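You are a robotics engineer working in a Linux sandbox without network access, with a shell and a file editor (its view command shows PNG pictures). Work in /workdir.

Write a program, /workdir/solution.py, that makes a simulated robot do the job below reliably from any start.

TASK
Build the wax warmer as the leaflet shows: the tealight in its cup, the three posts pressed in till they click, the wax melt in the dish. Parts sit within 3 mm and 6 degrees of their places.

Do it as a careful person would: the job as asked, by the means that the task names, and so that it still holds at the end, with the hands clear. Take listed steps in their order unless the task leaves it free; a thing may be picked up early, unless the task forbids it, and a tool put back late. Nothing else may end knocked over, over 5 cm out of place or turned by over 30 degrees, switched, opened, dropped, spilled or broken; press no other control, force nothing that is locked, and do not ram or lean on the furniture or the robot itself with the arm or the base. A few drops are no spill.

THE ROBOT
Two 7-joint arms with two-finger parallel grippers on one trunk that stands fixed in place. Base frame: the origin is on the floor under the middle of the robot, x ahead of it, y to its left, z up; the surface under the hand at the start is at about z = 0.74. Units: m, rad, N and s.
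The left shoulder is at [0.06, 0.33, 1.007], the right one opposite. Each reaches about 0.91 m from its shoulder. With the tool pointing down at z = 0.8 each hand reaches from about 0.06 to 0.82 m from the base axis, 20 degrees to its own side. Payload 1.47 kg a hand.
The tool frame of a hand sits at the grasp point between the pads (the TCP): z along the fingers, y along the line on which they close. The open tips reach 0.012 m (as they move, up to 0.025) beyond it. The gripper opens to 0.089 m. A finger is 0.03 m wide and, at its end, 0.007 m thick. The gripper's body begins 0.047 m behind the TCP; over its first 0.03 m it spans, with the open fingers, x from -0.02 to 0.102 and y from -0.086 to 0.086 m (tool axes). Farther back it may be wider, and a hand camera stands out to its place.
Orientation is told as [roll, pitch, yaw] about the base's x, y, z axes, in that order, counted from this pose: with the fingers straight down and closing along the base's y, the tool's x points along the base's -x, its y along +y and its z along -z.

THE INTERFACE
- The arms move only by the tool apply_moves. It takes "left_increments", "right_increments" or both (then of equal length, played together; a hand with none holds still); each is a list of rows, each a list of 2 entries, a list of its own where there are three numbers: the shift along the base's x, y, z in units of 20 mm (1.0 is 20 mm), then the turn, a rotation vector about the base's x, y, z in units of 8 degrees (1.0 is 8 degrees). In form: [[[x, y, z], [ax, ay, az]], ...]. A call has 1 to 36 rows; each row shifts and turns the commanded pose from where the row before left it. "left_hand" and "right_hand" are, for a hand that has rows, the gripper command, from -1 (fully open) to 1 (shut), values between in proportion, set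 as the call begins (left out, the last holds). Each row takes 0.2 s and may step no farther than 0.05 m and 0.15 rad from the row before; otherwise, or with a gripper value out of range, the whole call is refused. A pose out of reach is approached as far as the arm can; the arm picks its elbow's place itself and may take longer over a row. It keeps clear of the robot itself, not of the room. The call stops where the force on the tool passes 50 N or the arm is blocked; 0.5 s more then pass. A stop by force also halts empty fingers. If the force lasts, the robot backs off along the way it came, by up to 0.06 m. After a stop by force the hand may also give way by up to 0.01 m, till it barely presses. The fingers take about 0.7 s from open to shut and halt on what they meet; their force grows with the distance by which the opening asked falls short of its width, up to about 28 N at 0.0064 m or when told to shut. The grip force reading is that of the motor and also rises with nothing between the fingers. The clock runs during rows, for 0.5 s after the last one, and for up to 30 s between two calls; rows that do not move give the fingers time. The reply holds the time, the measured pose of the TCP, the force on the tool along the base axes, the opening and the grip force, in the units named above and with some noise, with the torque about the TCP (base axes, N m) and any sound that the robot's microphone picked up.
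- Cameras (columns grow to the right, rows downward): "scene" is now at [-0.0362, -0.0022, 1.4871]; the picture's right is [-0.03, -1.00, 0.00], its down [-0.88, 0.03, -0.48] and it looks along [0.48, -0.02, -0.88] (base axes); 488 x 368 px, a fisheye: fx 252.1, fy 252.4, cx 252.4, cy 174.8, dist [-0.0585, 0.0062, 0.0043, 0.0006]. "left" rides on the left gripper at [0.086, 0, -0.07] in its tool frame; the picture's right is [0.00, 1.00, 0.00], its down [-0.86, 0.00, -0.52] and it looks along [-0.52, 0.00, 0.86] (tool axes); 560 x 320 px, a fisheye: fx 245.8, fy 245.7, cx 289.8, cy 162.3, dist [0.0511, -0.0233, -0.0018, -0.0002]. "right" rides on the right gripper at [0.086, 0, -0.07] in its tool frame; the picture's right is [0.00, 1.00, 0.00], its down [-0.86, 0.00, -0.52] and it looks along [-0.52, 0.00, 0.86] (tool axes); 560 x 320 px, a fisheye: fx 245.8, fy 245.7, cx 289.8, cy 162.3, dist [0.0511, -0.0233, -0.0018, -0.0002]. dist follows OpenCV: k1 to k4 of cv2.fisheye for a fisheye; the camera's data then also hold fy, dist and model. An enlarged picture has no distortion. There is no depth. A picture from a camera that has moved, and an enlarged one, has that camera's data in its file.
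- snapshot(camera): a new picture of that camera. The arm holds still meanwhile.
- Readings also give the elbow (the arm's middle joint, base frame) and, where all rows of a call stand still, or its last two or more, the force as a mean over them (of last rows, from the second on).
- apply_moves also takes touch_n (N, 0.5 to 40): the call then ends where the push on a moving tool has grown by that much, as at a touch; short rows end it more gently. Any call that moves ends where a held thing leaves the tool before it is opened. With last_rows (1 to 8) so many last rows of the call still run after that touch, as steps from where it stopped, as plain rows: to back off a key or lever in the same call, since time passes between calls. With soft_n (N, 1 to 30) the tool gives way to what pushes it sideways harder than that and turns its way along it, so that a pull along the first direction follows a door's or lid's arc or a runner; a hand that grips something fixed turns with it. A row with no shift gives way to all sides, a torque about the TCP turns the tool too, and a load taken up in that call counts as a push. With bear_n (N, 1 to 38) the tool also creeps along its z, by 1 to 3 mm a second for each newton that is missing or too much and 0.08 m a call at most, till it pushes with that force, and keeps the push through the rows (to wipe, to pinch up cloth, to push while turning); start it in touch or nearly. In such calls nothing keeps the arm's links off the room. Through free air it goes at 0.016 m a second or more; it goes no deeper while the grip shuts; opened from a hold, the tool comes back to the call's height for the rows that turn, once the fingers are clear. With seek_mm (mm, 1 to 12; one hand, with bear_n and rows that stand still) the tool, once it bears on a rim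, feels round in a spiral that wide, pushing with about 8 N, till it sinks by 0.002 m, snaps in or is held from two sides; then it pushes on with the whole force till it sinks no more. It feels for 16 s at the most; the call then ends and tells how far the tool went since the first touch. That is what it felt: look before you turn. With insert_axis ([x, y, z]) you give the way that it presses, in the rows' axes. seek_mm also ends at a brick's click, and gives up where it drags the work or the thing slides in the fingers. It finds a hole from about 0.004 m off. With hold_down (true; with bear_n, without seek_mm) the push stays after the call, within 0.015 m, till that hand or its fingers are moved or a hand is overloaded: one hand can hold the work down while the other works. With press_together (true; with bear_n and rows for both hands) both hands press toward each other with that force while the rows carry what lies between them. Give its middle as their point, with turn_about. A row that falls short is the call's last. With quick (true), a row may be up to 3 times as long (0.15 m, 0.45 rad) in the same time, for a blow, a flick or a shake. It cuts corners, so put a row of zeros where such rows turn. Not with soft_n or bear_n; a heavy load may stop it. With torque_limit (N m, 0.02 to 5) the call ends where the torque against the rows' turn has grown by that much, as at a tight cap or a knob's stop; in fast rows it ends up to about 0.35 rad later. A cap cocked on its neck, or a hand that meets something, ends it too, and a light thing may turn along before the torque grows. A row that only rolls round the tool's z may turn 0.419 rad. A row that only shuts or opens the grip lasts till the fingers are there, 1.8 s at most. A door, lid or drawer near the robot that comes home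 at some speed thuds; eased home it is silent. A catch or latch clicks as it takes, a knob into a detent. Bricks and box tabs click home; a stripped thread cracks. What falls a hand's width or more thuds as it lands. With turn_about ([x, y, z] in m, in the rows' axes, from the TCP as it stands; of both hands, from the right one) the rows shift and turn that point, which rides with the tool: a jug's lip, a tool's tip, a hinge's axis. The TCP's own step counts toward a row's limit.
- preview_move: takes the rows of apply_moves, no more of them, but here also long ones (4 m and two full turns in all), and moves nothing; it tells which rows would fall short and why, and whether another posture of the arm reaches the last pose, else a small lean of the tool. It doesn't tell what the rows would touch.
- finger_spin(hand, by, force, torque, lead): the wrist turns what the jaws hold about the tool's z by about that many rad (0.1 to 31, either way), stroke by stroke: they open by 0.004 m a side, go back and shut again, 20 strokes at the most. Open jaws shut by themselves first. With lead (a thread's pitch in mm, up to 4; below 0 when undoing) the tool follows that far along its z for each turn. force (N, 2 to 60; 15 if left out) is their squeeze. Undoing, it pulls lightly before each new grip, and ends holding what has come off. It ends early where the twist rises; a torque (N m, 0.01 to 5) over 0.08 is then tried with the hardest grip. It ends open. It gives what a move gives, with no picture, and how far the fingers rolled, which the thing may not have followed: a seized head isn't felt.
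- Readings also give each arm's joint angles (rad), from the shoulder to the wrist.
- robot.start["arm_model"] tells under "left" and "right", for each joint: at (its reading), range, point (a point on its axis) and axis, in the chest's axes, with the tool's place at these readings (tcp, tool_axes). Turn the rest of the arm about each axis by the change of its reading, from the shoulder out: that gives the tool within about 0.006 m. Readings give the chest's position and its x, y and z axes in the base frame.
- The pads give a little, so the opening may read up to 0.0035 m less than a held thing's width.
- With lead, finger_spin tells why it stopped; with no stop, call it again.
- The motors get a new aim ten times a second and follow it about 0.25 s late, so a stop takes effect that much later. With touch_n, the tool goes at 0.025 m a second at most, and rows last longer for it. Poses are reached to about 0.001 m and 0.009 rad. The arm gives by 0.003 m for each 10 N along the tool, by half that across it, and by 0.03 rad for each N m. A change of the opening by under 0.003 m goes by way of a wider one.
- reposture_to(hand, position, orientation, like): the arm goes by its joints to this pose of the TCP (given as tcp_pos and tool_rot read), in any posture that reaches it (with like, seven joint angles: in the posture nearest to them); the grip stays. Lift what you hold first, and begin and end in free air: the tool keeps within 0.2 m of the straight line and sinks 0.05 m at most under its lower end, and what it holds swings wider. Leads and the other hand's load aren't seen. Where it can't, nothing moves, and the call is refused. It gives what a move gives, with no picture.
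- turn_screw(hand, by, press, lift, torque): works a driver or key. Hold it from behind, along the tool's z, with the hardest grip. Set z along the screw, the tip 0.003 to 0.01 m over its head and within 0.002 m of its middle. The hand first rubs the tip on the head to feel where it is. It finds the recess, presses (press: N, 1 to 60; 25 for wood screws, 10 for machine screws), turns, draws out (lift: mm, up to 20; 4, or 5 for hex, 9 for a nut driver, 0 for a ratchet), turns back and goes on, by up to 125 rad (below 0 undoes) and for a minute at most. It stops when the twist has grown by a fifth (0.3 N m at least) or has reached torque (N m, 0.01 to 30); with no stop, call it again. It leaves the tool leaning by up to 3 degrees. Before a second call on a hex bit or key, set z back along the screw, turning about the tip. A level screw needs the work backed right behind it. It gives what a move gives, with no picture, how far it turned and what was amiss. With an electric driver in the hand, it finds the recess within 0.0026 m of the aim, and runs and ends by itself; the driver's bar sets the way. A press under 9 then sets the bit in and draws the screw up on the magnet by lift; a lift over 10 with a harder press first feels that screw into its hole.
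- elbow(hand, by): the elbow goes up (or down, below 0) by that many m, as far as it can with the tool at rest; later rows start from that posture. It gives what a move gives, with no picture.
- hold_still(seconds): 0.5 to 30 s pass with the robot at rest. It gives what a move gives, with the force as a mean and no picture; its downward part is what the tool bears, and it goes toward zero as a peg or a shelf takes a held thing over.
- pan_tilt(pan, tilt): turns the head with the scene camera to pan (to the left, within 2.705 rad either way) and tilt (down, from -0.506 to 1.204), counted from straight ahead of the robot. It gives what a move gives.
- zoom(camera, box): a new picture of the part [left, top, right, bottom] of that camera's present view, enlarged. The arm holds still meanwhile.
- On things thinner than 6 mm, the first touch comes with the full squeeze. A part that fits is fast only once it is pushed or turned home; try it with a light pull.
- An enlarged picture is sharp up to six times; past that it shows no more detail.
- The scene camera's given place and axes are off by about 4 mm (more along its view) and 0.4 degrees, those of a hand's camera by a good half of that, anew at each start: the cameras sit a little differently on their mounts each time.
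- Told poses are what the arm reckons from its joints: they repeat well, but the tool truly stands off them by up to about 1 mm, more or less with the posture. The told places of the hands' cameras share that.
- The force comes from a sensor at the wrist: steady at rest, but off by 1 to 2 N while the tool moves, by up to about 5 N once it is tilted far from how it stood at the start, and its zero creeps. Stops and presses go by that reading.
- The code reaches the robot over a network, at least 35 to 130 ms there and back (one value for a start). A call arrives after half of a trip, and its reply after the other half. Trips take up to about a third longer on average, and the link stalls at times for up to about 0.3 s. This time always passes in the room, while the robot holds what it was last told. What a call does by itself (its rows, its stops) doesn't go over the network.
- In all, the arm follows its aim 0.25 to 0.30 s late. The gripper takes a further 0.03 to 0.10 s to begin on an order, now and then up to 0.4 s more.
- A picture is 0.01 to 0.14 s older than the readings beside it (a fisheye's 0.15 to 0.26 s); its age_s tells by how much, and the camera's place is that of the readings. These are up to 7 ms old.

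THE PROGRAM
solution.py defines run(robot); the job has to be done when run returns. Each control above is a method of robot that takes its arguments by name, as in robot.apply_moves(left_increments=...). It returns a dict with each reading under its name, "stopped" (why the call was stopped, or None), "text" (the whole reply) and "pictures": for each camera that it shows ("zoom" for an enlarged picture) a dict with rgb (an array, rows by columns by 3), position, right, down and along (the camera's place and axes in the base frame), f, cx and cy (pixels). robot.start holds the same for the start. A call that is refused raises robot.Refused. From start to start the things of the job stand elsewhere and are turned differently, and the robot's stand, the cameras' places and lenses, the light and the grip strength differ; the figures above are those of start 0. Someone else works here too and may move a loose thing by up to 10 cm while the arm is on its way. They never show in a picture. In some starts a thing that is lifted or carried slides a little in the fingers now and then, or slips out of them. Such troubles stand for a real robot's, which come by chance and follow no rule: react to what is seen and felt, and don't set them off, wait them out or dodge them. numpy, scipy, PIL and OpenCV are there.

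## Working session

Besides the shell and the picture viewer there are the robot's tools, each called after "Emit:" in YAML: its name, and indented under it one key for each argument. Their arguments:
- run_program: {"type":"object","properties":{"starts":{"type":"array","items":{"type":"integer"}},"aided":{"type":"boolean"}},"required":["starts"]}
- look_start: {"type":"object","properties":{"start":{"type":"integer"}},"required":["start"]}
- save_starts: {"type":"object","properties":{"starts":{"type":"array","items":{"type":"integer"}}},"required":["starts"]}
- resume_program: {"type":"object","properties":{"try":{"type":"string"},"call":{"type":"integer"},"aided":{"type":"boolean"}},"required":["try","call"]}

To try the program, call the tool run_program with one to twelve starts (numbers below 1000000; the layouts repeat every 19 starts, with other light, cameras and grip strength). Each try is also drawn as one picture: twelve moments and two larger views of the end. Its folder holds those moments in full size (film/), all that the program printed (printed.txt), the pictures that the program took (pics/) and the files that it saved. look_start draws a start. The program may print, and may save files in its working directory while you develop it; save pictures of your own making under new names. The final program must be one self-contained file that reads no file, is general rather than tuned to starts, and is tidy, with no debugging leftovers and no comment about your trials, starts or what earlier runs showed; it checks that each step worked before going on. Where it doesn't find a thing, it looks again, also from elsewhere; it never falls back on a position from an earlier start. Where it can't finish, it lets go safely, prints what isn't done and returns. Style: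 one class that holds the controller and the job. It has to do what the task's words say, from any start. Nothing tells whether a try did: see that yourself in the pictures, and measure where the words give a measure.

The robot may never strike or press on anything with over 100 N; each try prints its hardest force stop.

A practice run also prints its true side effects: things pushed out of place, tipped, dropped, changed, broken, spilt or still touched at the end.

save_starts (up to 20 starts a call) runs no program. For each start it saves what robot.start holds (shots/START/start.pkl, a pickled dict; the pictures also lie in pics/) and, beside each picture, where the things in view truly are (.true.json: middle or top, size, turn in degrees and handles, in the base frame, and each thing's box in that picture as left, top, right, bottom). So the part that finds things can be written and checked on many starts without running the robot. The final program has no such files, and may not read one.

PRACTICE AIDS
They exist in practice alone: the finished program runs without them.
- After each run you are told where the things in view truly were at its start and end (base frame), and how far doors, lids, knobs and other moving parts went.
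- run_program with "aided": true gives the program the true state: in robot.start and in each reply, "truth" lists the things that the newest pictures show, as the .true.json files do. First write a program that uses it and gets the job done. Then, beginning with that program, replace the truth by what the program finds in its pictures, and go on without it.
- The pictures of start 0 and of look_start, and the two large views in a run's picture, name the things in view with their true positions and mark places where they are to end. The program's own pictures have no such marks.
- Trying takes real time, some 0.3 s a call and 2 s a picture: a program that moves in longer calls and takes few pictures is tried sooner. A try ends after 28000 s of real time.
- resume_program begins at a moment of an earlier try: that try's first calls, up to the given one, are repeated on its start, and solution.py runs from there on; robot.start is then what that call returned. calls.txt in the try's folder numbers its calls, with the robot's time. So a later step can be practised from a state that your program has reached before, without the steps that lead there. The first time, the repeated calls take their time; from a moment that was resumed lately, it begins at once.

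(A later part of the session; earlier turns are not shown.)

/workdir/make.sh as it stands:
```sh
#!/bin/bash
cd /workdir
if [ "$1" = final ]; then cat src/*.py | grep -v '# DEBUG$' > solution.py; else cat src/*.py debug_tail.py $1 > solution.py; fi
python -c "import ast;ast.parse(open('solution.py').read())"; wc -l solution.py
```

```bash
cd /workdir && cat src/f_arm.py; sed -n 1,260p src/g_job.py
```

```text
# ---------------------------------------------------------------------------- the arm

def make_arm(model, chest):
    axes = np.array(model["axis"]) @ chest[:3, :3].T
    return Record(axes=unit(axes), points=transform(chest, model["point"]), at=np.array(model["at"]),
                  limits=np.array(model["range"]),
                  tool=chest @ pose(model["tcp"], Rotation.from_matrix(np.transpose(model["tool_axes"])).as_matrix()))


def arm_state(arm, joints):
    """The tool's pose and the Jacobian at these joint angles."""
    turns = Rotation.from_rotvec(arm.axes * (joints - arm.at)[:, None]).as_matrix()
    frame, axes, points = np.eye(4), [], []
    for turn, axis, point in zip(turns, arm.axes, arm.points):
        axes.append(frame[:3, :3] @ axis)
        points.append(transform(frame, point))
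        frame = frame @ pose(point - turn @ point, turn)
    tool = frame @ arm.tool
    return tool, np.hstack([np.cross(axes, tool[:3, 3] - points), axes]).T


def joints_for(arm, joints, goal):
    """The joint angles nearest to the given ones that reach a nearby pose, or None."""
    for _ in range(8):
        tool, jacobian = arm_state(arm, joints)
        miss = np.concatenate(difference(tool, goal))
        if np.linalg.norm(miss) < 1e-3:
            return joints
        joints = joints + jacobian.T @ np.linalg.solve(jacobian @ jacobian.T + 1e-4 * np.eye(6), miss)
    return None


def steps_along(path, shift, turn=0.14):
    """The poses that lead along a path in steps of at most this shift and turn."""
    for start, end in zip(path, path[1:]):
        length, swing = np.linalg.norm(difference(start, end), axis=1)
        count = int(np.ceil(max(length / shift, swing / turn) - 1e-6))
        yield from (between(start, end, (k + 1) / count) for k in range(count))


def joints_after(arm, joints, path):
    """The joint angles at a path's end, or None if it leads near a limit or a straight joint."""
    for goal in steps_along(path, 0.06, 0.25):
        joints = joints_for(arm, joints, goal)
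        if joints is None or joints[3] < 0.5 or joints[5] < 0.2:
            return None
        if np.any(joints < arm.limits[:, 0] + 0.1) or np.any(joints > arm.limits[:, 1] - 0.1):
            return None
    return joints


def strain(arm, tools):
    """How awkward tool poses are for an arm: stretched, cramped, leaning, twisted or across the body."""
    fingers, reach = tools[..., :3, 2], tools[..., :3, 3] - arm.points[0]
    wrist = reach - 0.247 * fingers
    stretch, across = np.linalg.norm(wrist, axis=-1), np.abs(wrist[..., 1])
    lean = np.degrees(np.arccos(np.clip(-fingers[..., 2], -1, 1)))
    twist = np.degrees(np.arccos(np.clip(np.sum(unit(np.cross(reach, UP)) * tools[..., :3, 1], axis=-1), -1, 1)))
    cost = (np.maximum(np.abs(stretch - 0.5) - 0.14, 0) / 0.04) ** 2 + (lean / 25) ** 2 + (twist / 70) ** 2
    return np.where((stretch < 0.725) & (across < 0.55) & (lean < 65), cost + (across / 0.45) ** 2, np.inf)


# ---------------------------------------------------------------------------- the gripper

WIDEST = 0.0888
CAMERA_MOUNT = pose((0.0855, 0, -0.0701), Rotation.from_euler("xyz", (-31.14, 0, 90), degrees=True).as_matrix())
FINGER_EDGES = np.array([[(14.3, 45.8, 10.4), (14.7, 50.4, 10.7)], [(11, 45.27, 11.8), (-11, 45.27, 11.8)],
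                         [(-14.9, 44.64, 7), (-14.9, 44.63, -20)], [(15.9, 51.25, 7), (15.9, 51.26, -3)]]) * MM


def open_finger_outline():
    ends = np.concatenate([FINGER_EDGES, FINGER_EDGES * (1, -1, 1)])
    return (np.linspace(ends[:, 0], ends[:, 1], 14, axis=1).reshape(-1, 3),
            np.repeat(unit(ends[:, 1] - ends[:, 0]), 14, axis=0))


def tip_reach(opening):
    """How far the fingertips reach beyond the TCP."""
    return np.sqrt(0.055 ** 2 - (opening / 2 - 0.0089) ** 2) - 0.03


def finger_boxes(opening):
    """Corners of the pads, their backs and the knuckles in the tool frame."""
    inner, tip = opening / 2 / MM, tip_reach(opening) / MM
    boxes = np.array([[(-15.5, inner, tip - 41), (15.5, inner + 7, tip)],
                      [(-8.5, inner + 7, tip - 45), (8.5, inner + 14, tip - 8)],
                      [(-14, inner, tip - 70), (14, inner + 20, tip - 35)]]) * MM
    return [np.sort(box * (1, side, 1), axis=0) for box in boxes for side in (1, -1)]


def box_skin(low, high, spacing):
    grid = np.stack(np.meshgrid(*[np.linspace(a, b, int((b - a) / spacing) + 2) for a, b in zip(low, high)]), axis=-1)
    return grid[np.any(np.isclose(grid, low) | np.isclose(grid, high), axis=-1)]


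@cache
def pad_points(opening):
    return np.concatenate([box_skin(*box, 0.004) for box in finger_boxes(opening)[:2]])


def body_boxes(opening):
    """Corners of the linkage, the body, its plug and the camera in the tool frame."""
    linkage = 58 + 0.35 * opening / MM
    return list(np.array([[(-20, -linkage, -80), (20, linkage, -42)], [(-37, -52, -250), (37, 52, -47)],
                          [(-62, -20, -125), (-32, 20, -80)], [(37, -20, -100), (107, 20, -57)]]) * MM)


@cache
def gripper_points(opening):
    """Points on the fingers and, with a margin, on the rest of the gripper."""
    return np.concatenate([pad_points(opening)] + [box_skin(*box, 0.007) for box in finger_boxes(opening)[2:]]
                          + [box_skin(low - 0.005, high + 0.005, 0.011) for low, high in body_boxes(opening)])


def gripper_screen(tool, opening):
    def hides(points, eye):
        points, eye = transform(inverse(tool), points), transform(inverse(tool), eye)
        spans = [span_in_box(*box, points, unit(eye - points)) for box in finger_boxes(opening) + body_boxes(opening)[:2]]
        return np.any([leave > enter for enter, leave in spans], axis=0)
    return hides


def shape_screen(shape, frame):
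    return lambda points, eye: behind_shape(shape, transform(inverse(frame), points), transform(inverse(frame), eye))


def upright_grasps(kind):
    """Tool poses in a part's frame that come from its top side, and what speaks against each."""
    width = KINDS[kind].width * MM
    slants = [(0, 7), (0, -7)] + [(pitch, 0) for pitch in (0, 15, 30, 40, 50, -15, -30, -40, -50)]
    for (rank, tip), (pitch, offset) in product(enumerate(KINDS[kind].tips), slants):
        tool = hand_pose((0, 0, 0), 0, pitch)
        corner = np.clip(-pitch * (0.3 if kind == "post" else 0.6), -11, 11) * MM
        contact = transform(tool, (corner - offset * MM, 0, tip_reach(width) - 0.004))
        lowest = transform(tool, pad_points(width))[:, 2].min()
        yield shifted(tool, (-contact[0], 0, tip * MM - lowest)), 2.0 * rank + 0.3 * bool(offset)


def lying_post_grasps():
    """Grasps whose fingertips reach no farther than the far side of the post."""
    for (rank, height), pitch in product(enumerate((62, 44, 24, 8)), (60, 75, 90, 105, 120, -35, -45, -60, -90)):
        tool, side = hand_pose((0, 0, 0), 0, pitch), np.sign(pitch)
        pads = transform(tool, pad_points(0.01)) * (side, 1, 1)
        axis = pads[:, 0].max() - 4.2 * MM
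        yield shifted(tool, (-side * axis, 0, height * MM - pads[pads[:, 0] > axis, 2].mean())), 5.0 + 2.0 * rank


@cache
def grasps(kind):
    """All grasps round a part that touch it with the pads alone, and their costs."""
    width = KINDS[kind].width * MM
    sideways = [*upright_grasps(kind), *(lying_post_grasps() if kind == "post" else ())]
    points = np.concatenate([gripper_points(width + play) for play in (0.003, 0.01)])
    valid = [(turn @ grasp, cost) for (grasp, cost), turn in product(sideways, turns_of(15))
             if distance_to(SHAPES[kind], transform(turn @ grasp, points)).min() > 0.7 * MM]
    return tuple(np.array(column) for column in zip(*valid))


def look_poses(arm, target, distance):
    """Tool poses, the easiest first, whose camera sees the target at a slant and clear of the fingers."""
    reach = target - arm.points[0]
    tools = []
    for turn, (lean, slant) in product(range(-120, 121, 30), ((0, -28), (45, 26), (55, 42))):
        heading = np.degrees(np.arctan2(reach[1], reach[0])) + turn
        tool = hand_pose(target - distance * hand_pose(target, heading, slant)[:3, 2], heading, lean)
        tools.append(tool @ pose(-CAMERA_MOUNT[:3, 3]))
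    return sorted(tools, key=lambda tool: float(strain(arm, tool)))


# ---------------------------------------------------------------------------- the controller and the job

HANDS = {"left": 1, "right": -1}
ORDER = ("cup", "tealight", "post", "post", "post", "ring", "dish", "melt")
SEATS = {"cup": [(0, 0, 26)], "tealight": [(0, 0, 29.4)], "post": triple(44, 26.3), "ring": [(0, 0, 104.3)],
         "dish": [(0, 0, 107.3)], "melt": [(0, 0, 118.3)]}
FOUND = 0.33
APPROACH = 0.025
CRUISING_Z = TABLE_Z + 0.047
TRIES = 7


class Setback(Exception):
    """A step didn't work out; the message says how."""


class WaxWarmerJob:
    def __init__(self, robot):
        self.robot = robot
        self.readings = dict(robot.start)
        chest = pose(robot.start["chest position"], np.transpose(robot.start["chest axes"]))
        self.arms = {hand: make_arm(robot.start["arm_model"][hand], chest) for hand in HANDS}
        self.aim = {hand: self.tool(hand) for hand in HANDS}
        self.bias = {hand: np.zeros(3) for hand in HANDS}
        self.corrections = {camera: np.eye(4) for camera in ("scene", *HANDS)}
        self.parked = set()
        self.sounds = ""
        self.relief = np.full(CHART_CELLS.shape[:2], TABLE_Z)
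        self.base, *self.parts = (Record(kind=kind, frame=None, seat=None, pressed=False, decoys=[], failed=[])
                                  for kind in ("base", *ORDER))
        self.base_is_lost = True
        self.holders = []

    # ------------------------------------------------------------------------ moving

    def call(self, control, **arguments):
        try:
            reply = getattr(self.robot, control)(**arguments)
        except self.robot.Refused as refusal:
            raise Setback(f"{control} was refused: {refusal}") from refusal
        self.readings.update(reply)
        self.sounds += str(reply.get("heard") or "")
        return reply

    def tool(self, hand):
        turn = Rotation.from_euler("xyz", self.readings[f"{hand}_tool_rot"]).as_matrix() @ np.diag([-1, 1, -1])
        return pose(self.readings[f"{hand}_tcp_pos"], turn)

    def opening(self, hand):
        return self.readings[f"{hand}_grip_width"]

    def can_follow(self, hand, path):
        joints = np.array(self.readings[f"{hand}_joint angles"])
        return joints_after(self.arms[hand], joints, [self.aim[hand], *path]) is not None

    def move(self, hand, path, step=0.04, opening=None, touch=None):
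        """Leads the tool along a path. Tells whether it got there without touching anything."""
        poses = [self.aim[hand], *steps_along([self.aim[hand]] + [shifted(goal, -self.bias[hand]) for goal in path], step)]
        poses += [poses[-1]] * (2 if path else 5)
        options = {} if touch is None else {"touch_n": touch}
        if opening is not None:
            options[f"{hand}_hand"] = float(np.clip(1 - 2 * opening / WIDEST, -1, 1))
        for first in range(0, len(poses) - 1, 36):
            leg = poses[first:first + 37]
            rows = [[(shift / 0.02).tolist(), (np.degrees(turn) / 8).tolist()] for shift, turn in map(difference, leg, leg[1:])]
            stopped = self.call("apply_moves", **{f"{hand}_increments": rows}, **options)["stopped"]
            if stopped:
                self.aim[hand] = self.tool(hand)
                if touch is None or "left the tool" in stopped:
                    raise Setback(stopped)
                return False
            self.aim[hand] = leg[-1]
        if touch is None:
            miss = np.linalg.norm(difference(self.aim[hand], self.tool(hand))[0])
            self.aim[hand] = between(self.aim[hand], self.tool(hand), 0.25 if miss < 0.002 else 1)
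            if miss > 0.008 and path:
                raise Setback(f"the {hand} hand fell short")
        return True

    def follow(self, hand, arch, goal, step, opening=None):
        """Rises to an arch, goes along it and sinks to the goal, resting at the corners so as not to cut them."""
        if arch[0][2, 3] > self.aim[hand][2, 3] + 0.005:
            self.move(hand, arch[:1], step=0.015)
        self.move(hand, arch, step=step, opening=opening)
        if abs(arch[-1][2, 3] - goal[2, 3]) > 1e-4:
            self.move(hand, [goal], step=0.012)

    def travel(self, hand, goal, opening):
        body = gripper_points(max(opening, round(self.opening(hand), 2)))
        self.follow(hand, self.route(self.aim[hand], goal, body), goal, 0.04, opening)

    def park(self, hand):
        """Brings the arm to a known posture beside the work, out of the scene camera's way."""
        if hand in self.parked:
            return
        goal = hand_pose((0.5, 0.42 * HANDS[hand], 1.08), 0, 35)
        self.bias[hand] = np.zeros(3)
        rise = 1.0 - self.aim[hand][2, 3]
        with suppress(Setback):
            if rise > 0:
                self.move(hand, [shifted(self.aim[hand], UP * min(rise, 0.14)), goal])
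        orientation = Rotation.from_matrix(goal[:3, :3] @ np.diag([-1, 1, -1])).as_euler("xyz")
        self.call("reposture_to", hand=hand, position=goal[:3, 3].tolist(), orientation=orientation.tolist(),
                  like=[0, -0.4, 0, 2.3, 0, 0.9, 0])
        self.aim[hand] = self.tool(hand)
        self.parked.add(hand)

    def work_with(self, hand):
        for other in HANDS.keys() - {hand}:
            self.park(other)
        self.parked.discard(hand)

    # ------------------------------------------------------------------------ what stands where

    def shape_of(self, part):
        """The base's shape includes the parts that are seated on it."""
        seated = [other for other in self.parts if part is self.base and other.seat is not None]
        return sum((placed(SHAPES[other.kind], other.seat) for other in seated), SHAPES[part.kind])

    def middle(self, part):
        return transform(part.frame, middle_of(part.kind))

    def note_pose(self, part, frame):
        """Takes a new pose for a part; what is seated goes along with the base."""
        part.frame = frame
        for other in self.parts:
            if other.seat is not None:
                other.frame = self.base.frame @ pose(other.seat)

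    def is_at_base(self, part):
        return (part is not self.base and part.frame is not None
                and np.linalg.norm((self.middle(part) - self.middle(self.base))[:2]) < 0.085)

    def obstacles(self, ignoring=None):
        loose = [part for part in (self.base, *self.parts) if part.frame is not None and part.seat is None]
        return ([(SHAPES["holder"], frame) for frame in self.holders]
                + [(self.shape_of(part), part.frame) for part in loose if part is not ignoring])

    def floor(self, points):
        cells = np.clip((points[..., :2] - CHART_CORNER) / CELL + 0.5, 0, np.array(self.relief.shape) - 1).astype(int)
        return self.relief[cells[..., 0], cells[..., 1]]

    def is_clear(self, points, ignoring, margin, floor_margin):
        if np.any(points[:, 2] < np.maximum(self.floor(points) + floor_margin, TABLE_Z - MM)):
            return False
        for shape, frame in self.obstacles(ignoring):
            near = points[np.sum((points - frame[:3, 3]) ** 2, axis=1) < 0.16 ** 2]
            if len(near) and distance_to(shape, transform(inverse(frame), near)).min() < margin:
                return False
        return True

    def route(self, start, goal, body, ignoring=None):
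        """A straight path for a body of points that arches over whatever stands in its way."""
        line = [start, *steps_along([start, goal], 0.025)]
        lifts = []
        for tool in line:
            points = transform(tool, body)
            heights = np.arange(max(0.0, CRUISING_Z - points[:, 2].min()), 0.25, 0.01)
            lifts.append(next((lift for lift in heights if self.is_clear(points + lift * UP, ignoring, 0.018, 0.012)), 0.25))
        lifts = ndimage.maximum_filter1d(lifts, 3)
        lifts = np.minimum(np.maximum.accumulate(lifts), np.maximum.accumulate(lifts[::-1])[::-1])
        return [shifted(tool, lift * UP) for tool, lift in zip(line, lifts)]

    # ------------------------------------------------------------------------ looking

    def zoom(self, camera, frame, middle, radius):
        """An enlarged view of the ball round a point, from a camera that stands at that frame."""
        whole = make_view(self.robot.start["pictures"][camera])
        whole.frame = frame @ self.corrections[camera]
        size = np.array(whole.rgb.shape[1::-1])
        half = min(whole.focal[0] * np.arctan2(radius, np.linalg.norm(middle - frame[:3, 3])), size.min() / 2 - 1)
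        centre = np.clip(project(whole, middle), half, size - half)
        reply = self.call("zoom", camera=camera, box=np.concatenate([centre - half, centre + half]).tolist())
        return make_view(reply["pictures"]["zoom"], self.corrections[camera])

    def hand_view(self, hand, middle, radius):
        """Also notes how far the tool, judged by its camera's place, stands off its reading."""
        view = self.zoom(hand, self.tool(hand) @ CAMERA_MOUNT, middle, radius)
        view.tool = view.frame @ inverse(CAMERA_MOUNT @ self.corrections[hand])
        view.screens = [gripper_screen(view.tool, self.opening(hand))]
        self.bias[hand] = difference(self.tool(hand), view.tool)[0]
        return view

    def seen_past(self, view, part):
        """The view with everything but the part marked as standing in the way."""
        screens = view.screens + [shape_screen(*thing) for thing in self.obstacles(part)[len(self.holders):]]
        return Record(**{**vars(view), "screens": screens})

    def without_twins(self, view, part):
        """The view with the known parts of the same kind painted out."""
        mask = np.zeros(view.rgb.shape[:2], np.uint8)
        for twin in self.parts:
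            if twin.kind == part.kind and twin is not part and twin.frame is not None:
                hull = cv2.convexHull(np.int32(project(view, transform(twin.frame, skin(twin.kind))).clip(-9000, 9000)))
                cv2.fillConvexPoly(mask, hull, 1)
                cv2.polylines(mask, [hull], True, 1, int(np.clip(0.006 / pixel_size(view, self.middle(twin)), 1, 60)))
        painted = cv2.inpaint(np.uint8(view.rgb), mask, 3, cv2.INPAINT_TELEA)
        return Record(**{**vars(view), "rgb": np.where(mask[..., None], cv2.blur(painted, (7, 7)), view.rgb)})

    def calibrate_hand_camera(self, hand):
        """Finds how the camera truly sits from where it sees the open fingers."""
        self.move(hand, [], opening=WIDEST)
        for _ in range(3):
            view = make_view(self.call("zoom", camera=hand, box=[150, 140, 430, 320])["pictures"]["zoom"])
            tool = view.frame @ inverse(CAMERA_MOUNT)
            seen, score = refine(open_finger_outline(), tool, view, freedom(3, 0.25), pivot=view.frame[:3, 3],
                                 widths=(24, 16, 8, 4, 2, 1.5, 1, 1))
            self.note("calibrate", hand, score)  # DEBUG
            if score > 0.6:
                self.corrections[hand] = inverse(view.frame) @ tool @ inverse(seen) @ view.frame
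                return

    def scene_views(self):
        for hand in HANDS:
            self.park(hand)
        picture = self.call("snapshot", camera="scene")["pictures"]["scene"]
        tiles = [self.zoom("scene", make_view(picture).frame, np.array([0.56, side, TABLE_Z]), 0.29)
                 for side in (0.35, -0.35, 0.0)]
        return [make_view(picture, self.corrections["scene"]), *tiles]

    def spot(self, part, views, tint, others):
        """Looks for a part wherever the others aren't. Notes its rough pose and tells whether it shows."""
        others = [other for other in others if other is not part and other.frame is not None]
        allowed = (self.relief < TABLE_Z + 0.02) & (np.abs(CHART_CELLS - (0.6, 0)) < (0.36, 0.62)).all(axis=-1)
        allowed &= ~covered_by(others, views[0].frame[:3, 3])
        taken = [self.middle(other) for other in others] + part.decoys
        best_score = FOUND
        for spot in likely_spots(tint, part.kind, allowed, 8):
            point = np.append(spot, CHART_LEVEL)
            view = self.without_twins(most_central(views, point), part)
            frame, score = locate(part.kind, self.shape_of(part), view, point, 0.055 if part.kind == "post" else 0.025)
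            middle = transform(frame, middle_of(part.kind))
            if score > best_score and all(np.linalg.norm(middle - other) > 0.025 for other in taken):
                level = self.floor(middle + np.array(triple(10, 0)) * MM).max()
                self.note_pose(part, rested(part.kind, frame, view, [level], 0.02))
                best_score = score
            if best_score > 0.5:
                break
        self.note("spot", part.kind, best_score, part=part)  # DEBUG
        return best_score > FOUND

    def still_there(self, part, views):
        if part.frame is None or any(np.linalg.norm(decoy - self.middle(part)) < 0.01 for decoy in part.decoys):
            return False
        view = self.seen_past(most_central(views, self.middle(part)), part)
        return search(part.kind, [part.frame], view, 0.008, freedom(2, 2), self.shape_of(part))[1] > FOUND

    def survey(self, wanted):
        """Checks from the head what has moved. Tells whether the wanted part is in view."""
        views = self.scene_views()
        tint = chart(views)
        self.relief = relief(tint, covered_by([self.base], views[0].frame[:3, 3]))
        lost = [part for part in (self.base, *self.parts) if part.seat is None and not self.still_there(part, views)]
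        return all([self.spot(part, views, tint, [self.base, *self.parts]) or part is not wanted for part in lost])

    def go_look(self, part, target, distance, unlike=None):
        """Brings a hand to where it has a free view of the target, if need be unlike an earlier view."""
        places = [target] if self.base.frame is None else [target, self.middle(self.base)]
```

```bash
cd /workdir && sed -n 261,700p src/g_job.py
```

```text
        hands = sorted(HANDS, key=lambda hand: np.sum(np.linalg.norm(places - self.arms[hand].points[0], axis=1) ** 6))
        for hand, further in product(hands, (0, 0.06)):
            for tool in look_poses(self.arms[hand], target, distance + further):
                view = self.seen_past(Record(frame=tool @ CAMERA_MOUNT, screens=[]), part)
                if unlike and angle(unit(target - view.frame[:3, 3]), unit(target - unlike.frame[:3, 3])) < 35:
                    continue
                if (screened(view, target + np.array(triple(15, 10)) * MM).sum() <= (1 if further else 0)
                        and self.is_clear(transform(tool, gripper_points(WIDEST)), None, 0.02, 0.03)
                        and self.can_follow(hand, [tool])):
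                    self.work_with(hand)
                    self.travel(hand, tool, WIDEST)
                    return hand
        raise Setback(f"no hand gets a view of the {part.kind}")

    def inspect(self, part, point, reach=0.03, level=CHART_LEVEL):
        """Measures a part's pose near a point, from two sides unless it plainly stands. Gives the hand used."""
        hand = self.go_look(part, point, reach + (0.19 if part is self.base else 0.17))
        view = self.without_twins(self.seen_past(self.hand_view(hand, point, size_of(part.kind) + reach), part), part)
        frame, score = locate(part.kind, self.shape_of(part), view, point, reach, level)
        self.note("inspect", hand, part.kind, score, part=Record(kind=part.kind, frame=frame), view=view)  # DEBUG
        if score > FOUND - 0.08 and (level > CHART_LEVEL or angle(frame[:3, 2], UP) > (2.5 if part.kind == "post" else 27)):
            first, middle = view, transform(frame, middle_of(part.kind))
            hand = self.go_look(part, middle, 0.22, unlike=first)
            view = self.without_twins(self.seen_past(self.hand_view(hand, middle, size_of(part.kind) + 0.03), part), part)
            frame, score = triangulate(part.kind, frame, first, view)
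            self.note("second", hand, part.kind, score, part=Record(kind=part.kind, frame=frame), view=view)  # DEBUG
        if score < FOUND:
            part.decoys = part.decoys[-1:] + [point]
            raise Setback(f"the {part.kind} isn't there")
        self.note_pose(part, rested(part.kind, frame, view, [TABLE_Z, TABLE_Z + BOARD_THICKNESS], 0.0045))
        return hand

    def leads(self, part):
        """Where to inspect for a part: on the base, where the head sees it, then where a hand does."""
        last = np.array([0.6, 0, TABLE_Z]) if part.frame is None else np.append(self.middle(part)[:2], TABLE_Z)
        if self.is_at_base(part):
            for height in sorted({30, max(30, SEATS[part.kind][0][2])}, reverse=True):
                perch = transform(self.base.frame, UP * height * MM)
                yield perch + UP * 0.02, 0.06, perch[2]
        for _ in range(3):
            if not self.survey(part):
                break
            yield self.middle(part), 0.03, CHART_LEVEL
        part.decoys = []
        grid = [np.array([ahead, side, TABLE_Z]) for ahead, side in product((0.7, 0.45), (0, -0.22, 0.22, -0.44, 0.44))]
        for place in sorted([last, *grid], key=lambda place: np.linalg.norm(place - last)):
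            with suppress(Setback):
                view = self.hand_view(self.go_look(part, place, 0.3), place, 0.2)
                if self.spot(part, [view], chart([view]), self.parts):
                    yield self.middle(part), 0.04, CHART_LEVEL

    def find(self, part):
        """Looks for a part till a hand has seen it from close by. Gives that hand."""
        for lead in self.leads(part):
            with suppress(Setback):
                return self.inspect(part, *lead)
        raise Setback(f"the {part.kind} is nowhere to be seen")

    def base_in(self, view):
        """The base's pose as a view shows it, near where it is known to be, and its score."""
        return search("base", [self.base.frame], self.seen_past(view, self.base), 0.012,
                      freedom((3, 3, 1), (0.15, 0.15, 3)), self.shape_of(self.base))

    def measure_base(self, hand):
        """Renews the base's pose from where the hand is now."""
        top = max([26 * MM] + [part.seat[2] for part in self.parts if part.seat is not None])
        view = self.hand_view(hand, transform(self.base.frame, UP * (top + 26 * MM) / 2), 0.085)
        frame, score = self.base_in(view)
        self.note("base", score, part=Record(kind="base", frame=frame), view=view, shape=self.shape_of(self.base))  # DEBUG
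        self.base_is_lost = score < FOUND
        if self.base_is_lost:
            raise Setback("the base isn't where it was")
        self.note_pose(self.base, frame)

    def side_view(self, hand, part, middle):
        """What the idle hand sees of a held part, brought into line with the base if that shows."""
        idle, = HANDS.keys() - {hand}
        camera = self.aim[idle] @ CAMERA_MOUNT
        self.parked.discard(idle)
        with suppress(Setback):
            self.move(idle, [pointed(camera, unit(middle - camera[:3, 3])) @ inverse(CAMERA_MOUNT)])
        view = self.hand_view(idle, middle - 0.025 * UP, 0.09)
        view.screens.append(gripper_screen(shifted(self.tool(hand), self.bias[hand]), self.opening(hand)))
        frame, score = self.base_in(view)
        self.note("sidebase", score, np.round(difference(frame, self.base.frame)[0] / MM, 1))  # DEBUG
        if score > FOUND:
            view.frame = shifted(view.frame, difference(frame, self.base.frame)[0])
        return self.seen_past(view, part)

    def measure_grasp(self, hand, part, grasp):
        """Where the tool is in the held part's frame, as the part may have slid in the fingers."""
        middle = transform(self.tool(hand) @ inverse(grasp), middle_of(part.kind))
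        own = self.hand_view(hand, middle, size_of(part.kind) + 0.02)
        side = self.side_view(hand, part, middle)
        self.keep("held", kind=part.kind, own=own, side=side, grasp=grasp, hand=hand)  # DEBUG
        part.frame = held_pose(part.kind, own.tool @ inverse(grasp), own, side)
        self.note("held", *LAST, np.round(difference(own.tool @ inverse(grasp), part.frame)[0] / MM, 1), part=part, view=own)  # DEBUG
        self.note("side", part=part, view=side)  # DEBUG
        return inverse(part.frame) @ own.tool

    # ------------------------------------------------------------------------ planning

    def placements(self, kind, goal, grasp):
        """The tool poses that put a part down at a goal, raised where the fingers must stay higher."""
        fingertips = transform(grasp, pad_points(KINDS[kind].width * MM))[:, 2].min()
        gap = max(0.0, KINDS[kind].guard * MM - fingertips) if goal.seat is not None else 0.0
        frame = goal.frame if goal.seat is None else self.base.frame @ pose(goal.seat + gap * UP)
        return frame @ turns_of(KINDS[kind].step) @ grasp, gap

    def fits(self, part, tool, play, strict):
        """Whether the gripper has room to close and open there."""
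        width = KINDS[part.kind].width * MM
        points = np.concatenate([pad_points(width), gripper_points(width + play)])
        return self.is_clear(transform(tool, points), part, *((play / 2 - 2.6 * MM, 0.5 * MM) if strict else (-0.3 * MM, -4 * MM)))

    def plan(self, part, goals, hands):
        """The easiest hand, grasp, goal and placement by which the part gets to one of the goals."""
        poses, costs = grasps(part.kind)
        picks = part.frame @ poses
        for failed in part.failed:
            costs = costs + 4.0 * (np.abs(picks[:, :3, 1] @ failed[:3, 1]) > 0.93)
        for goal, strict, hand in product(goals, (True, False), hands):
            efforts = costs + strain(self.arms[hand], picks)
            usable = [k for k in np.flatnonzero(np.isfinite(efforts)) if self.fits(part, picks[k], 0.011, strict)]
            if not usable:
                continue
            places = np.array([self.placements(part.kind, goal, poses[k])[0] for k in usable])
            efforts = efforts[usable, None] + strain(self.arms[hand], places)
            verdicts, followed = {}, 0
            for row, column in zip(*np.unravel_index(np.argsort(efforts, axis=None), efforts.shape)):
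                if np.isinf(efforts[row, column]) or followed > 150:
                    break
                pick, place = picks[usable[row]], places[row, column]
                key = tuple(np.round(place, 4).flat)
                if key not in verdicts:
                    verdicts[key] = self.fits(part, place, 0.006, strict) and self.can_follow(hand, [shifted(place, 0.05 * UP), place])
                if verdicts[key]:
                    followed += 1
                    if self.can_follow(hand, [shifted(pick, 0.05 * UP), pick, shifted(place, 0.05 * UP), place]):
                        self.note("plan", hand, strict, followed, round(efforts[row, column], 1), "lean", round(angle(-pick[:3, 2], UP)), round(angle(-place[:3, 2], UP)), "cost", costs[usable[row]])  # DEBUG
                        return Record(hand=hand, grasp=poses[usable[row]], goal=goal, place=place)
        return None

    def seats_for(self, part):
        """The free seats for a part on the base, those farthest from the robot first."""
        seats = [seat for seat in np.array(SEATS[part.kind]) * MM
                 if not any(np.array_equal(seat, other.seat) for other in self.parts)]
        return [Record(seat=seat) for seat in sorted(seats, key=lambda seat: -transform(self.base.frame, seat)[0])]

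    def free_places(self, part):
        """Goals on the bare table, within easy reach of both hands, to put a part down for a new grip."""
        attitude = next(attitudes(part.kind, [90 if part.kind == "post" else 0]))
        attitude = shifted(attitude, -UP * lowest_point(part.kind, attitude))
        spots = [np.array([ahead, side, TABLE_Z]) for ahead, side in product(np.arange(0.34, 0.7, 0.04), np.arange(-0.32, 0.33, 0.04))]
        spots = sorted((spot for spot in spots if self.is_clear(spot + skin("base") + 0.003 * UP, None, 0.015, 0.0)),
                       key=lambda spot: np.hypot(spot[0] - 0.52, spot[1] / 2))
        return [Record(seat=None, frame=pose(spot) @ yawed(turn) @ attitude)
                for turn, spot in product((0, 50, -50, 100, -100), spots[:6:2])]

    # ------------------------------------------------------------------------ handling a part

    def lower(self, hand, path, touch, beyond=0.0, step=0.002):
        """Goes by feel along a path, and that far beyond it. Gives the height by which it stays above."""
        *waypoints, goal = path
        self.aim[hand] = self.tool(hand)
        self.move(hand, [*waypoints, shifted(goal, -beyond * UP)], step=step, touch=touch)
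        return self.tool(hand)[2, 3] + self.bias[hand][2] - goal[2, 3]

    def pick_up(self, hand, part, grasp):
        width = KINDS[part.kind].width * MM
        outward = part.frame[:3, 2] if part.frame[2, 2] > 0.85 else UP
        away = outward * (0.058 if part.kind == "post" else APPROACH)
        self.travel(hand, shifted(part.frame @ grasp, away), width + 0.011)
        view = self.seen_past(self.hand_view(hand, self.middle(part), size_of(part.kind) + 0.015), part)
        frame, score = search(part.kind, [part.frame], view, 0.004, freedom((1, 1, 0.3), 0.7))
        self.note("check", score, part=Record(kind=part.kind, frame=frame), view=view)  # DEBUG
        if score < FOUND:
            raise Setback(f"the {part.kind} has moved")
        part.frame, pick = frame, frame @ grasp
        part.failed.append(pick)
        if self.lower(hand, [shifted(pick, away), pick], touch=4, step=0.003) > 0.003:
            raise Setback(f"the fingers met something beside the {part.kind}")
        self.move(hand, [], opening=0.0)
        self.note("grip", self.opening(hand), self.readings[f"{hand}_grip_force"], np.round(difference(pick, shifted(self.tool(hand), self.bias[hand]))[0] / MM, 1), self.readings[f"{hand}_contact_force"])  # DEBUG
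        self.check_hold(hand, part)
        part.failed.pop()
        self.move(hand, [shifted(pick, APPROACH * outward)], step=0.008)

    def holds(self, hand, part):
        return self.readings[f"{hand}_grip_force"] > 5 and abs(self.opening(hand) + MM - KINDS[part.kind].width * MM) < 0.004

    def check_hold(self, hand, part):
        if not self.holds(hand, part):
            raise Setback(f"the {part.kind} isn't between the fingers")

    def carry(self, hand, part, grasp, place):
        """Takes the held part low over the table, and up and over its goal at the end."""
        slide = SLIDE * extent(part.kind)[1]
        held = [transform(inverse(grasp), skin(part.kind)) - sunk * place[2, :3] for sunk in (0, slide)]
        body = np.concatenate([gripper_points(KINDS[part.kind].width * MM), *held])
        level = shifted(place, UP * (self.aim[hand][2, 3] - place[2, 3]))
        try:
            self.follow(hand, self.route(self.aim[hand], level, body, part), shifted(place, (APPROACH + slide) * UP), 0.025)
        finally:
            part.frame = self.tool(hand) @ inverse(grasp)
        self.check_hold(hand, part)

    def line_up(self, hand, part, plan):
        """Looks at the held part and at its goal till the one is right above the other."""
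        for _ in range(4):
            if plan.goal.seat is not None:
                self.measure_base(hand)
            plan.grasp = self.measure_grasp(hand, part, plan.grasp)
            places, gap = self.placements(part.kind, plan.goal, plan.grasp)
            places = sorted(places, key=lambda place: np.linalg.norm(difference(plan.place, place)[1]))
            place = next((place for place in places
                          if self.fits(part, place, 0.006, False) and self.can_follow(hand, [place])), None)
            if place is None:
                raise Setback(f"the {part.kind} can't be put in as it is held")
            shift, turn = difference(plan.place, place)
            plan.place = place
            if np.linalg.norm(shift[:2]) < 0.005 and np.linalg.norm(turn) < 0.07:
                return gap
            self.carry(hand, part, plan.grasp, place)
        raise Setback(f"the {part.kind} keeps shifting")

    def push_in(self, hand, part, path):
        """Presses the held post into its socket, on and on while it goes in. Tells whether it is home."""
        self.sounds = ""
        for force in (8, 12, 15):
            short, path = self.lower(hand, path, touch=force, beyond=0.006), path[-1:]
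            self.note("down", "post", "gap", 0, "short", round(short / MM, 1), self.sounds, self.readings[f"{hand}_contact_force"])  # DEBUG
            part.pressed = "snap" in self.sounds or "click" in self.sounds
            if part.pressed or not -0.004 < short < 0.0115:
                break
        return part.pressed

    def put_down(self, hand, part, plan):
        """Lowers the held part onto its goal by feel; a post is pressed till it clicks."""
        self.carry(hand, part, plan.grasp, plan.place)
        for _ in range(3):
            gap = self.line_up(hand, part, plan)
            self.move(hand, [shifted(plan.place, 0.022 * UP)], step=0.004)
            path = [shifted(plan.place, 0.02 * UP), plan.place]
            if part.kind == "post" and plan.goal.seat is not None and gap < MM:
                is_down = self.push_in(hand, part, path)
            else:
                is_down = self.lower(hand, path, touch=4, beyond=0.0 if gap > MM else 0.002) < 0.0025
                self.note("down", is_down, "gap", round(gap / MM, 1), "short", round((self.tool(hand)[2, 3] + self.bias[hand][2] - plan.place[2, 3]) / MM, 1), self.readings[f"{hand}_contact_force"])  # DEBUG
            if is_down or not self.move(hand, [shifted(plan.place, APPROACH * UP)], step=0.002, touch=5):
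                return self.let_go(hand)
        raise Setback(f"the {part.kind} doesn't go in")

    def let_go(self, hand):
        self.move(hand, [], opening=self.opening(hand) + 0.0065)
        self.move(hand, [shifted(self.aim[hand], self.bias[hand] + 0.055 * UP)], step=0.012)

    def put_back(self, hand, part, grasp, origin):
        """Frees the hand after a setback: what it holds goes back, or at least down till it rests."""
        with suppress(Setback):
            if self.holds(hand, part):
                return self.put_down(hand, part, Record(grasp=grasp, goal=Record(seat=None, frame=origin), place=origin @ grasp))
        with suppress(Setback):
            if self.holds(hand, part):
                self.lower(hand, [self.aim[hand]], touch=3, beyond=self.aim[hand][2, 3] - TABLE_Z)
        self.let_go(hand)

    def bring(self, part):
        """One go at bringing a part to its seat, or to where it can be gripped better."""
        if self.base_is_lost:
            self.find(self.base)
            self.base_is_lost = False
        hand = self.find(part)
        hands = sorted(HANDS, key=lambda other: other != hand)
        plan = self.plan(part, self.seats_for(part), hands) or self.plan(part, self.free_places(part), hands)
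        if plan is None:
            raise Setback(f"the {part.kind} can't be gripped where it is")
        self.work_with(plan.hand)
        origin = part.frame
        try:
            self.pick_up(plan.hand, part, plan.grasp)
            origin = part.frame
            self.put_down(plan.hand, part, plan)
        except Setback:
            self.put_back(plan.hand, part, plan.grasp, origin)
            raise

    def look_at_seat(self, part, seat):
        """Gives the hand that looked and how far the part is off its seat, if it sits level there."""
        middle = transform(self.base.frame, seat + middle_of(part.kind))
        hand = self.go_look(part, middle, 0.2)
        self.measure_base(hand)
        expected = self.base.frame @ pose(seat)
        view = self.seen_past(self.hand_view(hand, middle, size_of(part.kind) + 0.02), part)
        self.keep("seat", kind=part.kind, view=view, expected=expected)  # DEBUG
        frame, score = search(part.kind, expected @ turns_of(KINDS[part.kind].step)[:3], view, 0.006, freedom((3, 3, 1), 3))
        shift, tilt = frame[:3, 3] - expected[:3, 3], angle(frame[:3, 2], expected[:3, 2])
        self.note("seated", score, np.round(shift / MM, 1), round(tilt, 1), part=Record(kind=part.kind, frame=frame), view=view)  # DEBUG
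        if score < FOUND or tilt > 5 or np.linalg.norm(shift) > 0.006:
            raise Setback(f"the {part.kind} isn't in its seat")
        part.frame = frame
        return hand, shift

    def press_home(self, hand, part, slide, force):
        """Presses on the part's top with shut fingers and slides it along."""
        top = transform(part.frame, 2 * middle_of(part.kind))
        tools = [hand_pose(top, heading, lean) @ pose(-UP * tip_reach(0)) for heading, lean in product(range(0, 360, 30), (0, 15, 30))]
        for tool in sorted(tools, key=lambda tool: float(strain(self.arms[hand], tool))):
            if self.is_clear(transform(tool, gripper_points(0)), part, MM, 0) and self.can_follow(hand, [tool]):
                self.travel(hand, shifted(tool, 0.015 * UP), 0.0)
                self.move(hand, [])
                self.lower(hand, [tool], touch=force, beyond=0.008, step=0.001)
                self.note("press", self.sounds, self.readings[f"{hand}_contact_force"])  # DEBUG
                slid = shifted(self.aim[hand], self.bias[hand] + slide - 0.8 * MM * UP)
                self.move(hand, [shifted(slid, -slide), slid], step=0.0005)
                self.move(hand, [shifted(slid, 0.04 * UP)], step=0.012)
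                part.pressed = True
                return

    def settle(self, part):
        """Checks that the part sits right. A post that hasn't clicked is pressed; the melt is centred."""
        if not self.is_at_base(part):
            return
        seat = min((goal.seat for goal in self.seats_for(part)),
                   key=lambda seat: np.linalg.norm(transform(self.base.frame, seat) - part.frame[:3, 3]))
        for tolerance in (1.6 * MM, 2 * MM, 2.4 * MM, 2.8 * MM):
            hand, shift = self.look_at_seat(part, seat)
            if part.kind == "post" and not part.pressed:
                self.press_home(hand, part, np.zeros(3), 9)
            elif part.kind == "melt" and np.linalg.norm(shift[:2]) > tolerance:
                self.press_home(hand, part, -shift * (1, 1, 0), 2)
            elif part.kind == "post" or np.linalg.norm(shift) < 2.8 * MM:
                part.seat = seat
                return
        raise Setback(f"the {part.kind} doesn't sit right")

    # ------------------------------------------------------------------------ the whole job

    def get_ready(self):
        """Learns how the cameras sit and what stands where."""
        for hand in HANDS:
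            self.park(hand)
            self.calibrate_hand_camera(hand)
        self.call("pan_tilt", pan=0, tilt=0.85)
        views = self.scene_views()
        tint = chart(views)
        self.relief = relief(tint, covered_by([], None))
        if self.spot(self.base, views, tint, []):
            rough = self.base.frame
            with suppress(Setback):
                self.inspect(self.base, self.middle(self.base))
                self.corrections["scene"] = pose(difference(rough, self.base.frame)[0] @ views[0].frame[:3, :3])
                self.base_is_lost = False
        self.survey(self.base)
        self.holders = [part.frame for part in self.parts if part.kind == "post" and part.frame is not None]

    def attempt(self, step, *arguments):
        try:
            step(*arguments)
        except Setback as setback:
            print(f"Setback: {setback}")
            self.note("SETBACK", setback)  # DEBUG

    def install(self, part):
        for _ in range(TRIES):
            self.attempt(self.bring, part)
            self.attempt(self.settle, part)
            if part.seat is not None:
                return True
        return False

    def build(self):
        self.attempt(self.get_ready)
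        if all(self.install(part) for part in self.parts):
            print("The wax warmer is built.")
        else:
            print("Not done: not in place are", ", ".join(part.kind for part in self.parts if part.seat is None))
        for hand in HANDS:
            self.attempt(self.park, hand)


def run(robot):
    WaxWarmerJob(robot).build()
```

```bash
cd /workdir && cat debug_tail.py h_drop.py brief.sh ed.py dev.py t7.py
```

```text
# ---- DEBUG
import time as _time, traceback as _tb
_NAMES={'warmer base':'base','amber candle cup':'cup','white tealight':'tealight','three-armed ring':'ring','melt dish':'dish','flower wax melt':'melt','brass post':'post'}
_L=open('log.txt','w'); _T0=_time.time(); _N=[0,0]
np.set_printoptions(precision=3,suppress=True,linewidth=200)
def _note(self,*a,part=None,view=None,shape=None):
    a=[round(x,2) if isinstance(x,float) and abs(x)>0.1 else x for x in a]
    if part is not None and part.frame is not None:
        f=part.frame; c=transform(f,middle_of(part.kind))
        T=[t for t in (self.readings.get('truth') or []) if _NAMES.get(t['name'])==part.kind]
        if T:
            t=min(T,key=lambda t:np.linalg.norm(c-t['centre']))
            if part.kind=='ring': c=min((transform(f@yawed(y),(0.011,0,0.005)) for y in(0,120,240)),key=lambda p:np.linalg.norm(p-t['centre']))
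            a+=['| err',np.round((c-t['centre'])*1000,1),'tilt',round(angle(f[:3,2],UP),1),t['tilt']]
            per={'base':120,'ring':120,'melt':45}.get(part.kind)
            if per: a+=['yaw',round((np.degrees(np.arctan2(f[1,0],f[0,0]))-t['yaw']-90+per/2)%per-per/2,1)]
        else: a+=['| at',c,round(angle(f[:3,2],UP),1)]
        if view is not None:
            im=np.clip(view.rgb,0,255).astype(np.uint8)
            for p in seen_edges(shape or SHAPES[part.kind],f,view)[1]: cv2.circle(im,tuple(int(v) for v in np.round(p*16)),16,(0,255,0),-1,cv2.LINE_AA,4)
            _N[0]+=1; cv2.imwrite(f'v{_N[0]:03d}_{a[0]}.jpg',im[...,::-1]); a.append(f'v{_N[0]:03d}')
    print(f'{_time.time()-_T0:.0f}s c{_N[1]}',*a,file=_L,flush=True)
WaxWarmerJob.note=_note
_call=WaxWarmerJob.call
def _c(self,control,**k):
    _N[1]+=1
    r=_call(self,control,**k)
    if r.get('heard'): self.note('heard',r['heard'])
    return r
WaxWarmerJob.call=_c
import pickle as _pk
def _keep(self,name,**k):
    def pack(v):
        if isinstance(v,Record) and hasattr(v,'rgb'):
            d={a:b for a,b in vars(v).items() if a!='screens'}; d['rgb']=cv2.imencode('.png',np.uint8(np.round(v.rgb)))[1]; return d
        return v
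    d={a:pack(b) for a,b in k.items()}
    d['parts']=[(p.kind,p.frame,p.seat) for p in (self.base,*self.parts)]
    d['readings']={a:b for a,b in self.readings.items() if a!='pictures'}; d['bias']=self.bias
    _pk.dump(d,open(f'k{_N[1]:03d}_{name}.pkl','wb'))
WaxWarmerJob.keep=_keep
_LASTT={}
_call2=WaxWarmerJob.call
def _c2(self,control,**k):
    r=_call2(self,control,**k)
    T=r.get('truth') or []
    if r.get('pictures'):
        for n in {t['name'] for t in T}: _LASTT[n]=[t for t in T if t['name']==n]
    return r
WaxWarmerJob.call=_c2
def _verdict(self):
    if not _LASTT: return
    self.call('snapshot',camera='scene')
    b=np.array(_LASTT['warmer base'][0]['centre']); out=[]; ok=True
    for n,k in _NAMES.items():
        for t in _LASTT.get(n,[]) if k!='base' else []:
            d=(np.array(t['centre'])-b)*1000; r=np.hypot(*d[:2])-{'post':44,'ring':11}.get(k,0)
            z=(t['centre'][2]-dict(cup=.7735,tealight=.782,post=.812,ring=.849,dish=.859,melt=.867)[k])*1000
            out.append(f"{k[:2]} {r:.1f},{z:.0f},{t['tilt']}"); ok&=np.hypot(r,z)<3 and t['tilt']<6
    self.note('VERDICT','OK' if ok else 'FAIL',' '.join(out),'t',self.readings['time'])
def run(robot):
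    J=WaxWarmerJob(robot)
    try: J.build(); _verdict(J)
    except Exception: J.note('CRASH',_tb.format_exc())
DROPS=dict(post=3)
SHARE=(0.0,1.0)
_rng=np.random.default_rng()
_DROPPED=set()
_carry=WaxWarmerJob.carry; _move=WaxWarmerJob.move
def _carry2(self,hand,part,grasp,place):
    self._drop=part if id(part) not in _DROPPED and DROPS.get(part.kind,0)>0 else None
    try: _carry(self,hand,part,grasp,place)
    finally: self._drop=None
def _move2(self,hand,path,step=0.04,opening=None,touch=None):
    part=getattr(self,'_drop',None)
    if part is None or len(path)<3: return _move(self,hand,path,step,opening,touch)
    _DROPPED.add(id(part)); DROPS[part.kind]-=1; self._drop=None
    P=[self.aim[hand],*steps_along([self.aim[hand]]+[shifted(g,-self.bias[hand]) for g in path],step)]
    n=int(np.clip(len(P)-_rng.integers(1,5) if SHARE is None else _rng.uniform(*SHARE)*len(P),1,len(P)-1))
    _move(self,hand,[shifted(g,self.bias[hand]) for g in P[:n]],step+0.001)
    _move(self,hand,[shifted(g,self.bias[hand]) for g in P[n:n+3]],step+0.001,opening=self.opening(hand)+0.008)
    _move(self,hand,[],opening=0.0)
    self.call('snapshot',camera='scene'); self.call('snapshot',camera=hand)
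    self.note('DROP',part.kind,n,len(P),self.tool(hand)[:3,3],[(t['centre'],t['tilt']) for t in self.readings.get('truth',[]) if _NAMES.get(t['name'])==part.kind and (part.kind!='post' or t['tilt']>2)])
    raise Setback('the held thing left the tool')
WaxWarmerJob.carry=_carry2; WaxWarmerJob.move=_move2
#!/bin/bash
for d in "$@"; do echo "== $d $(tail -1 $d/log.txt | cut -d' ' -f1,2)"; python - $d <<'P'
import sys,re
for l in open(sys.argv[1]+'/log.txt'):
    w=l.split()
    if len(w)<3 or not re.match(r'c\d+',w[1]): print(l.rstrip()[:170]); continue
    m=re.search(r'err \[(.*?)\] tilt (\S+) (\S+)',l); bad=False
    if m and w[2] not in('spot','side'): e=[abs(float(x)) for x in m[1].split()]; bad=max(e)>2.6 or abs(float(m[2])-float(m[3]))>3
    if m and w[2]=='spot': bad=max(abs(float(x)) for x in m[1].split())>15
    if w[2]=='spot' and float(w[4])<0.45: bad=True
    y=re.search(r'yaw (\S+)',l)
    if y and w[2] not in('spot','side') and abs(float(y[1]))>6: bad=True
    if w[2]=='down': bad=abs(float(w[7]))>2
    if w[2]=='plan': bad=w[4]=='False' or float(w[6])>5
    if w[2]=='heard': bad='snap' not in l
    if w[2] in('base','check','seated','sidebase') and float(w[3])<0.42: bad=True
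    if w[2]=='calibrate': bad=float(w[4])<0.8
    if w[2]=='held':
        s=re.search(r'\[(.*?)\]',l); bad|=max(abs(float(x)) for x in s[1].split())>2.5
    if bad or w[2] not in('spot','down','plan','heard','base','check','seated','calibrate','inspect','held','grip','side','sidebase'): print(re.sub(' +',' ',l.strip())[:170])
P
done
def sub(path, old, new):
    s=open(path).read(); assert s.count(old)==1,(path,old[:50],s.count(old)); open(path,'w').write(s.replace(old,new))
def block(path, start, end, new):
    s=open(path).read(); i=s.index(start); j=s.index(end,i+1) if end else len(s); open(path,'w').write(s[:i]+new+s[j:])
A,B,C,D,E,F,G=['/workdir/src/'+n+'.py' for n in 'a_geom b_shapes c_cam d_fit e_find f_arm g_job'.split()]
import pickle,sys,glob,time,json
for f in sorted(glob.glob('/workdir/src/[a-g]_*.py')): exec(compile(open(f).read(),f,'exec'))
np.set_printoptions(precision=4,suppress=True,linewidth=200)
def draw(view,items,scale=1,gamma=1):
    im=(255*(np.clip(view.rgb,0,255)/255)**gamma).astype(np.uint8)
    im=cv2.resize(im,None,fx=scale,fy=scale,interpolation=cv2.INTER_CUBIC)
    for k,(sh,fr) in enumerate(items):
        _,px,n=seen_edges(sh,fr,view)
        for p in px: cv2.circle(im,tuple(int(a) for a in np.round(((p+0.5)*scale-0.5)*16)),16,[(0,255,0),(0,0,255),(255,0,0)][k%3],-1,cv2.LINE_AA,4)
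    return im
def sheet(ims,cols,name='pics/m.png',size=None):
    if size: ims=[cv2.resize(i,(size,size),interpolation=cv2.INTER_AREA) for i in ims]
    ims=list(ims)+[ims[0]*0]*(-len(ims)%cols)
    cv2.imwrite(name,np.vstack([np.hstack(ims[i:i+cols]) for i in range(0,len(ims),cols)])[...,::-1])
NAMES={'warmer base':'base','amber candle cup':'cup','white tealight':'tealight','three-armed ring':'ring','melt dish':'dish','flower wax melt':'melt','brass post':'post'}
def true_pose(t):
    k=NAMES[t['name']]; F=pose(t['centre'])@yawed(t['yaw']+(90 if k in('base','ring') else 0))
    return F@pose((-0.011 if k=='ring' else 0,0,-t['size'][2]/2))
def data(s): return pickle.load(open(glob.glob(f'/workdir/runs/0[01][901]_start{s}/d.pkl')[0],'rb'))
def unpack(v):
    v=Record(**v); v.rgb=np.float32(cv2.imdecode(v.rgb,1)); v.screens=[]; return v
def kept(f):
    d=pickle.load(open(f,'rb')); J=WaxWarmerJob.__new__(WaxWarmerJob); J.readings=d['readings']; J.holders=[]; J.bias=d['bias']
    J.base,*J.parts=[Record(kind=k,frame=fr,seat=s) for k,fr,s in d['parts']]
    part=next(p for p in J.parts if p.seat is None); return d,J,part
def truth_err(J,kind,f):
    c=transform(f,middle_of(kind)); T=[t for t in J.readings['truth'] if NAMES.get(t['name'])==kind]
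    if not T: return None
    t=min(T,key=lambda t:np.linalg.norm(c-t['centre']))
    if kind=='ring': c=min((transform(f@yawed(y),(0.011,0,0.005)) for y in(0,120,240)),key=lambda p:np.linalg.norm(p-t['centre']))
    return np.round((c-t['centre'])*1000,1),round(angle(f[:3,2],UP),1),t['tilt']
from t4 import *
import os
rng=np.random.default_rng(int(sys.argv[1]))
def world(s):
    f=f'/tmp/w{s}.pkl'
    if not os.path.exists(f):
        J,D=job(s); pickle.dump((J.relief,[p.frame for p in (J.base,*J.parts)]),open(f,'wb'))
    r=Fake(); r.start=pickle.load(open(f'shots/{s}/start.pkl','rb')); J=WaxWarmerJob(r); J.relief,F=pickle.load(open(f,'rb'))
    for p,fr in zip((J.base,*J.parts),F): p.frame=fr
    J.holders=[p.frame for p in J.parts if p.kind=='post']
    for h in HANDS:
        J.aim[h]=hand_pose((0.5,0.42*HANDS[h],1.08),0,35); q=np.array([0,-0.4,0,2.3,0,0.9,0.])
        for g in steps_along([arm_state(J.arms[h],q)[0],J.aim[h]],0.03): q=joints_for(J.arms[h],q,g)
        J.readings[h+'_joint angles']=q
    return J
if __name__=='__main__':
  for s in map(int,sys.argv[2:]):
    J=world(s); out=[]; t=time.time()
    for p in J.parts[:4]: p.seat=J.seats_for(p)[0].seat
    J.note_pose(J.base,J.base.frame); part=J.parts[4]; n=0
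    while n<12:
        c=J.base.frame[:3,3]+(J.holders[1][:3,3]-J.base.frame[:3,3])*rng.uniform(0,1)+rng.normal(0,0.08,3)
        fr=pose(c)@yawed(rng.uniform(0,360))@next(attitudes('post',[90])); fl=J.floor(transform(fr,skin('post'))).max()
        fr=shifted(fr,UP*(fl-lowest_point('post',fr)))
        if fl>0.752 or c[0]>0.82 or not J.is_clear(transform(fr,skin('post'))+MM*UP,part,0,0): continue
        n+=1; part.frame=fr; res=''
        for k in range(3):
            pl=J.plan(part,J.seats_for(part),list(HANDS))
            if pl: res+='S'; break
            pl=J.plan(part,J.free_places(part),list(HANDS))
            if not pl: res+='X'+str(np.round(J.middle(part)[:2],2))+str(np.round(part.frame[:2,2],1)); break
            res+='r'; part.frame=pl.goal.frame
        out.append(res)
    print(s,*out,f'{time.time()-t:.0f}s',flush=True)
```

```bash
cd /workdir && ./make.sh final && grep -n "note(\|keep(\|LAST" solution.py; python -m pyflakes solution.py 2>&1 | head
```

```text
1378 solution.py
python3.13: No module named pyflakes
```

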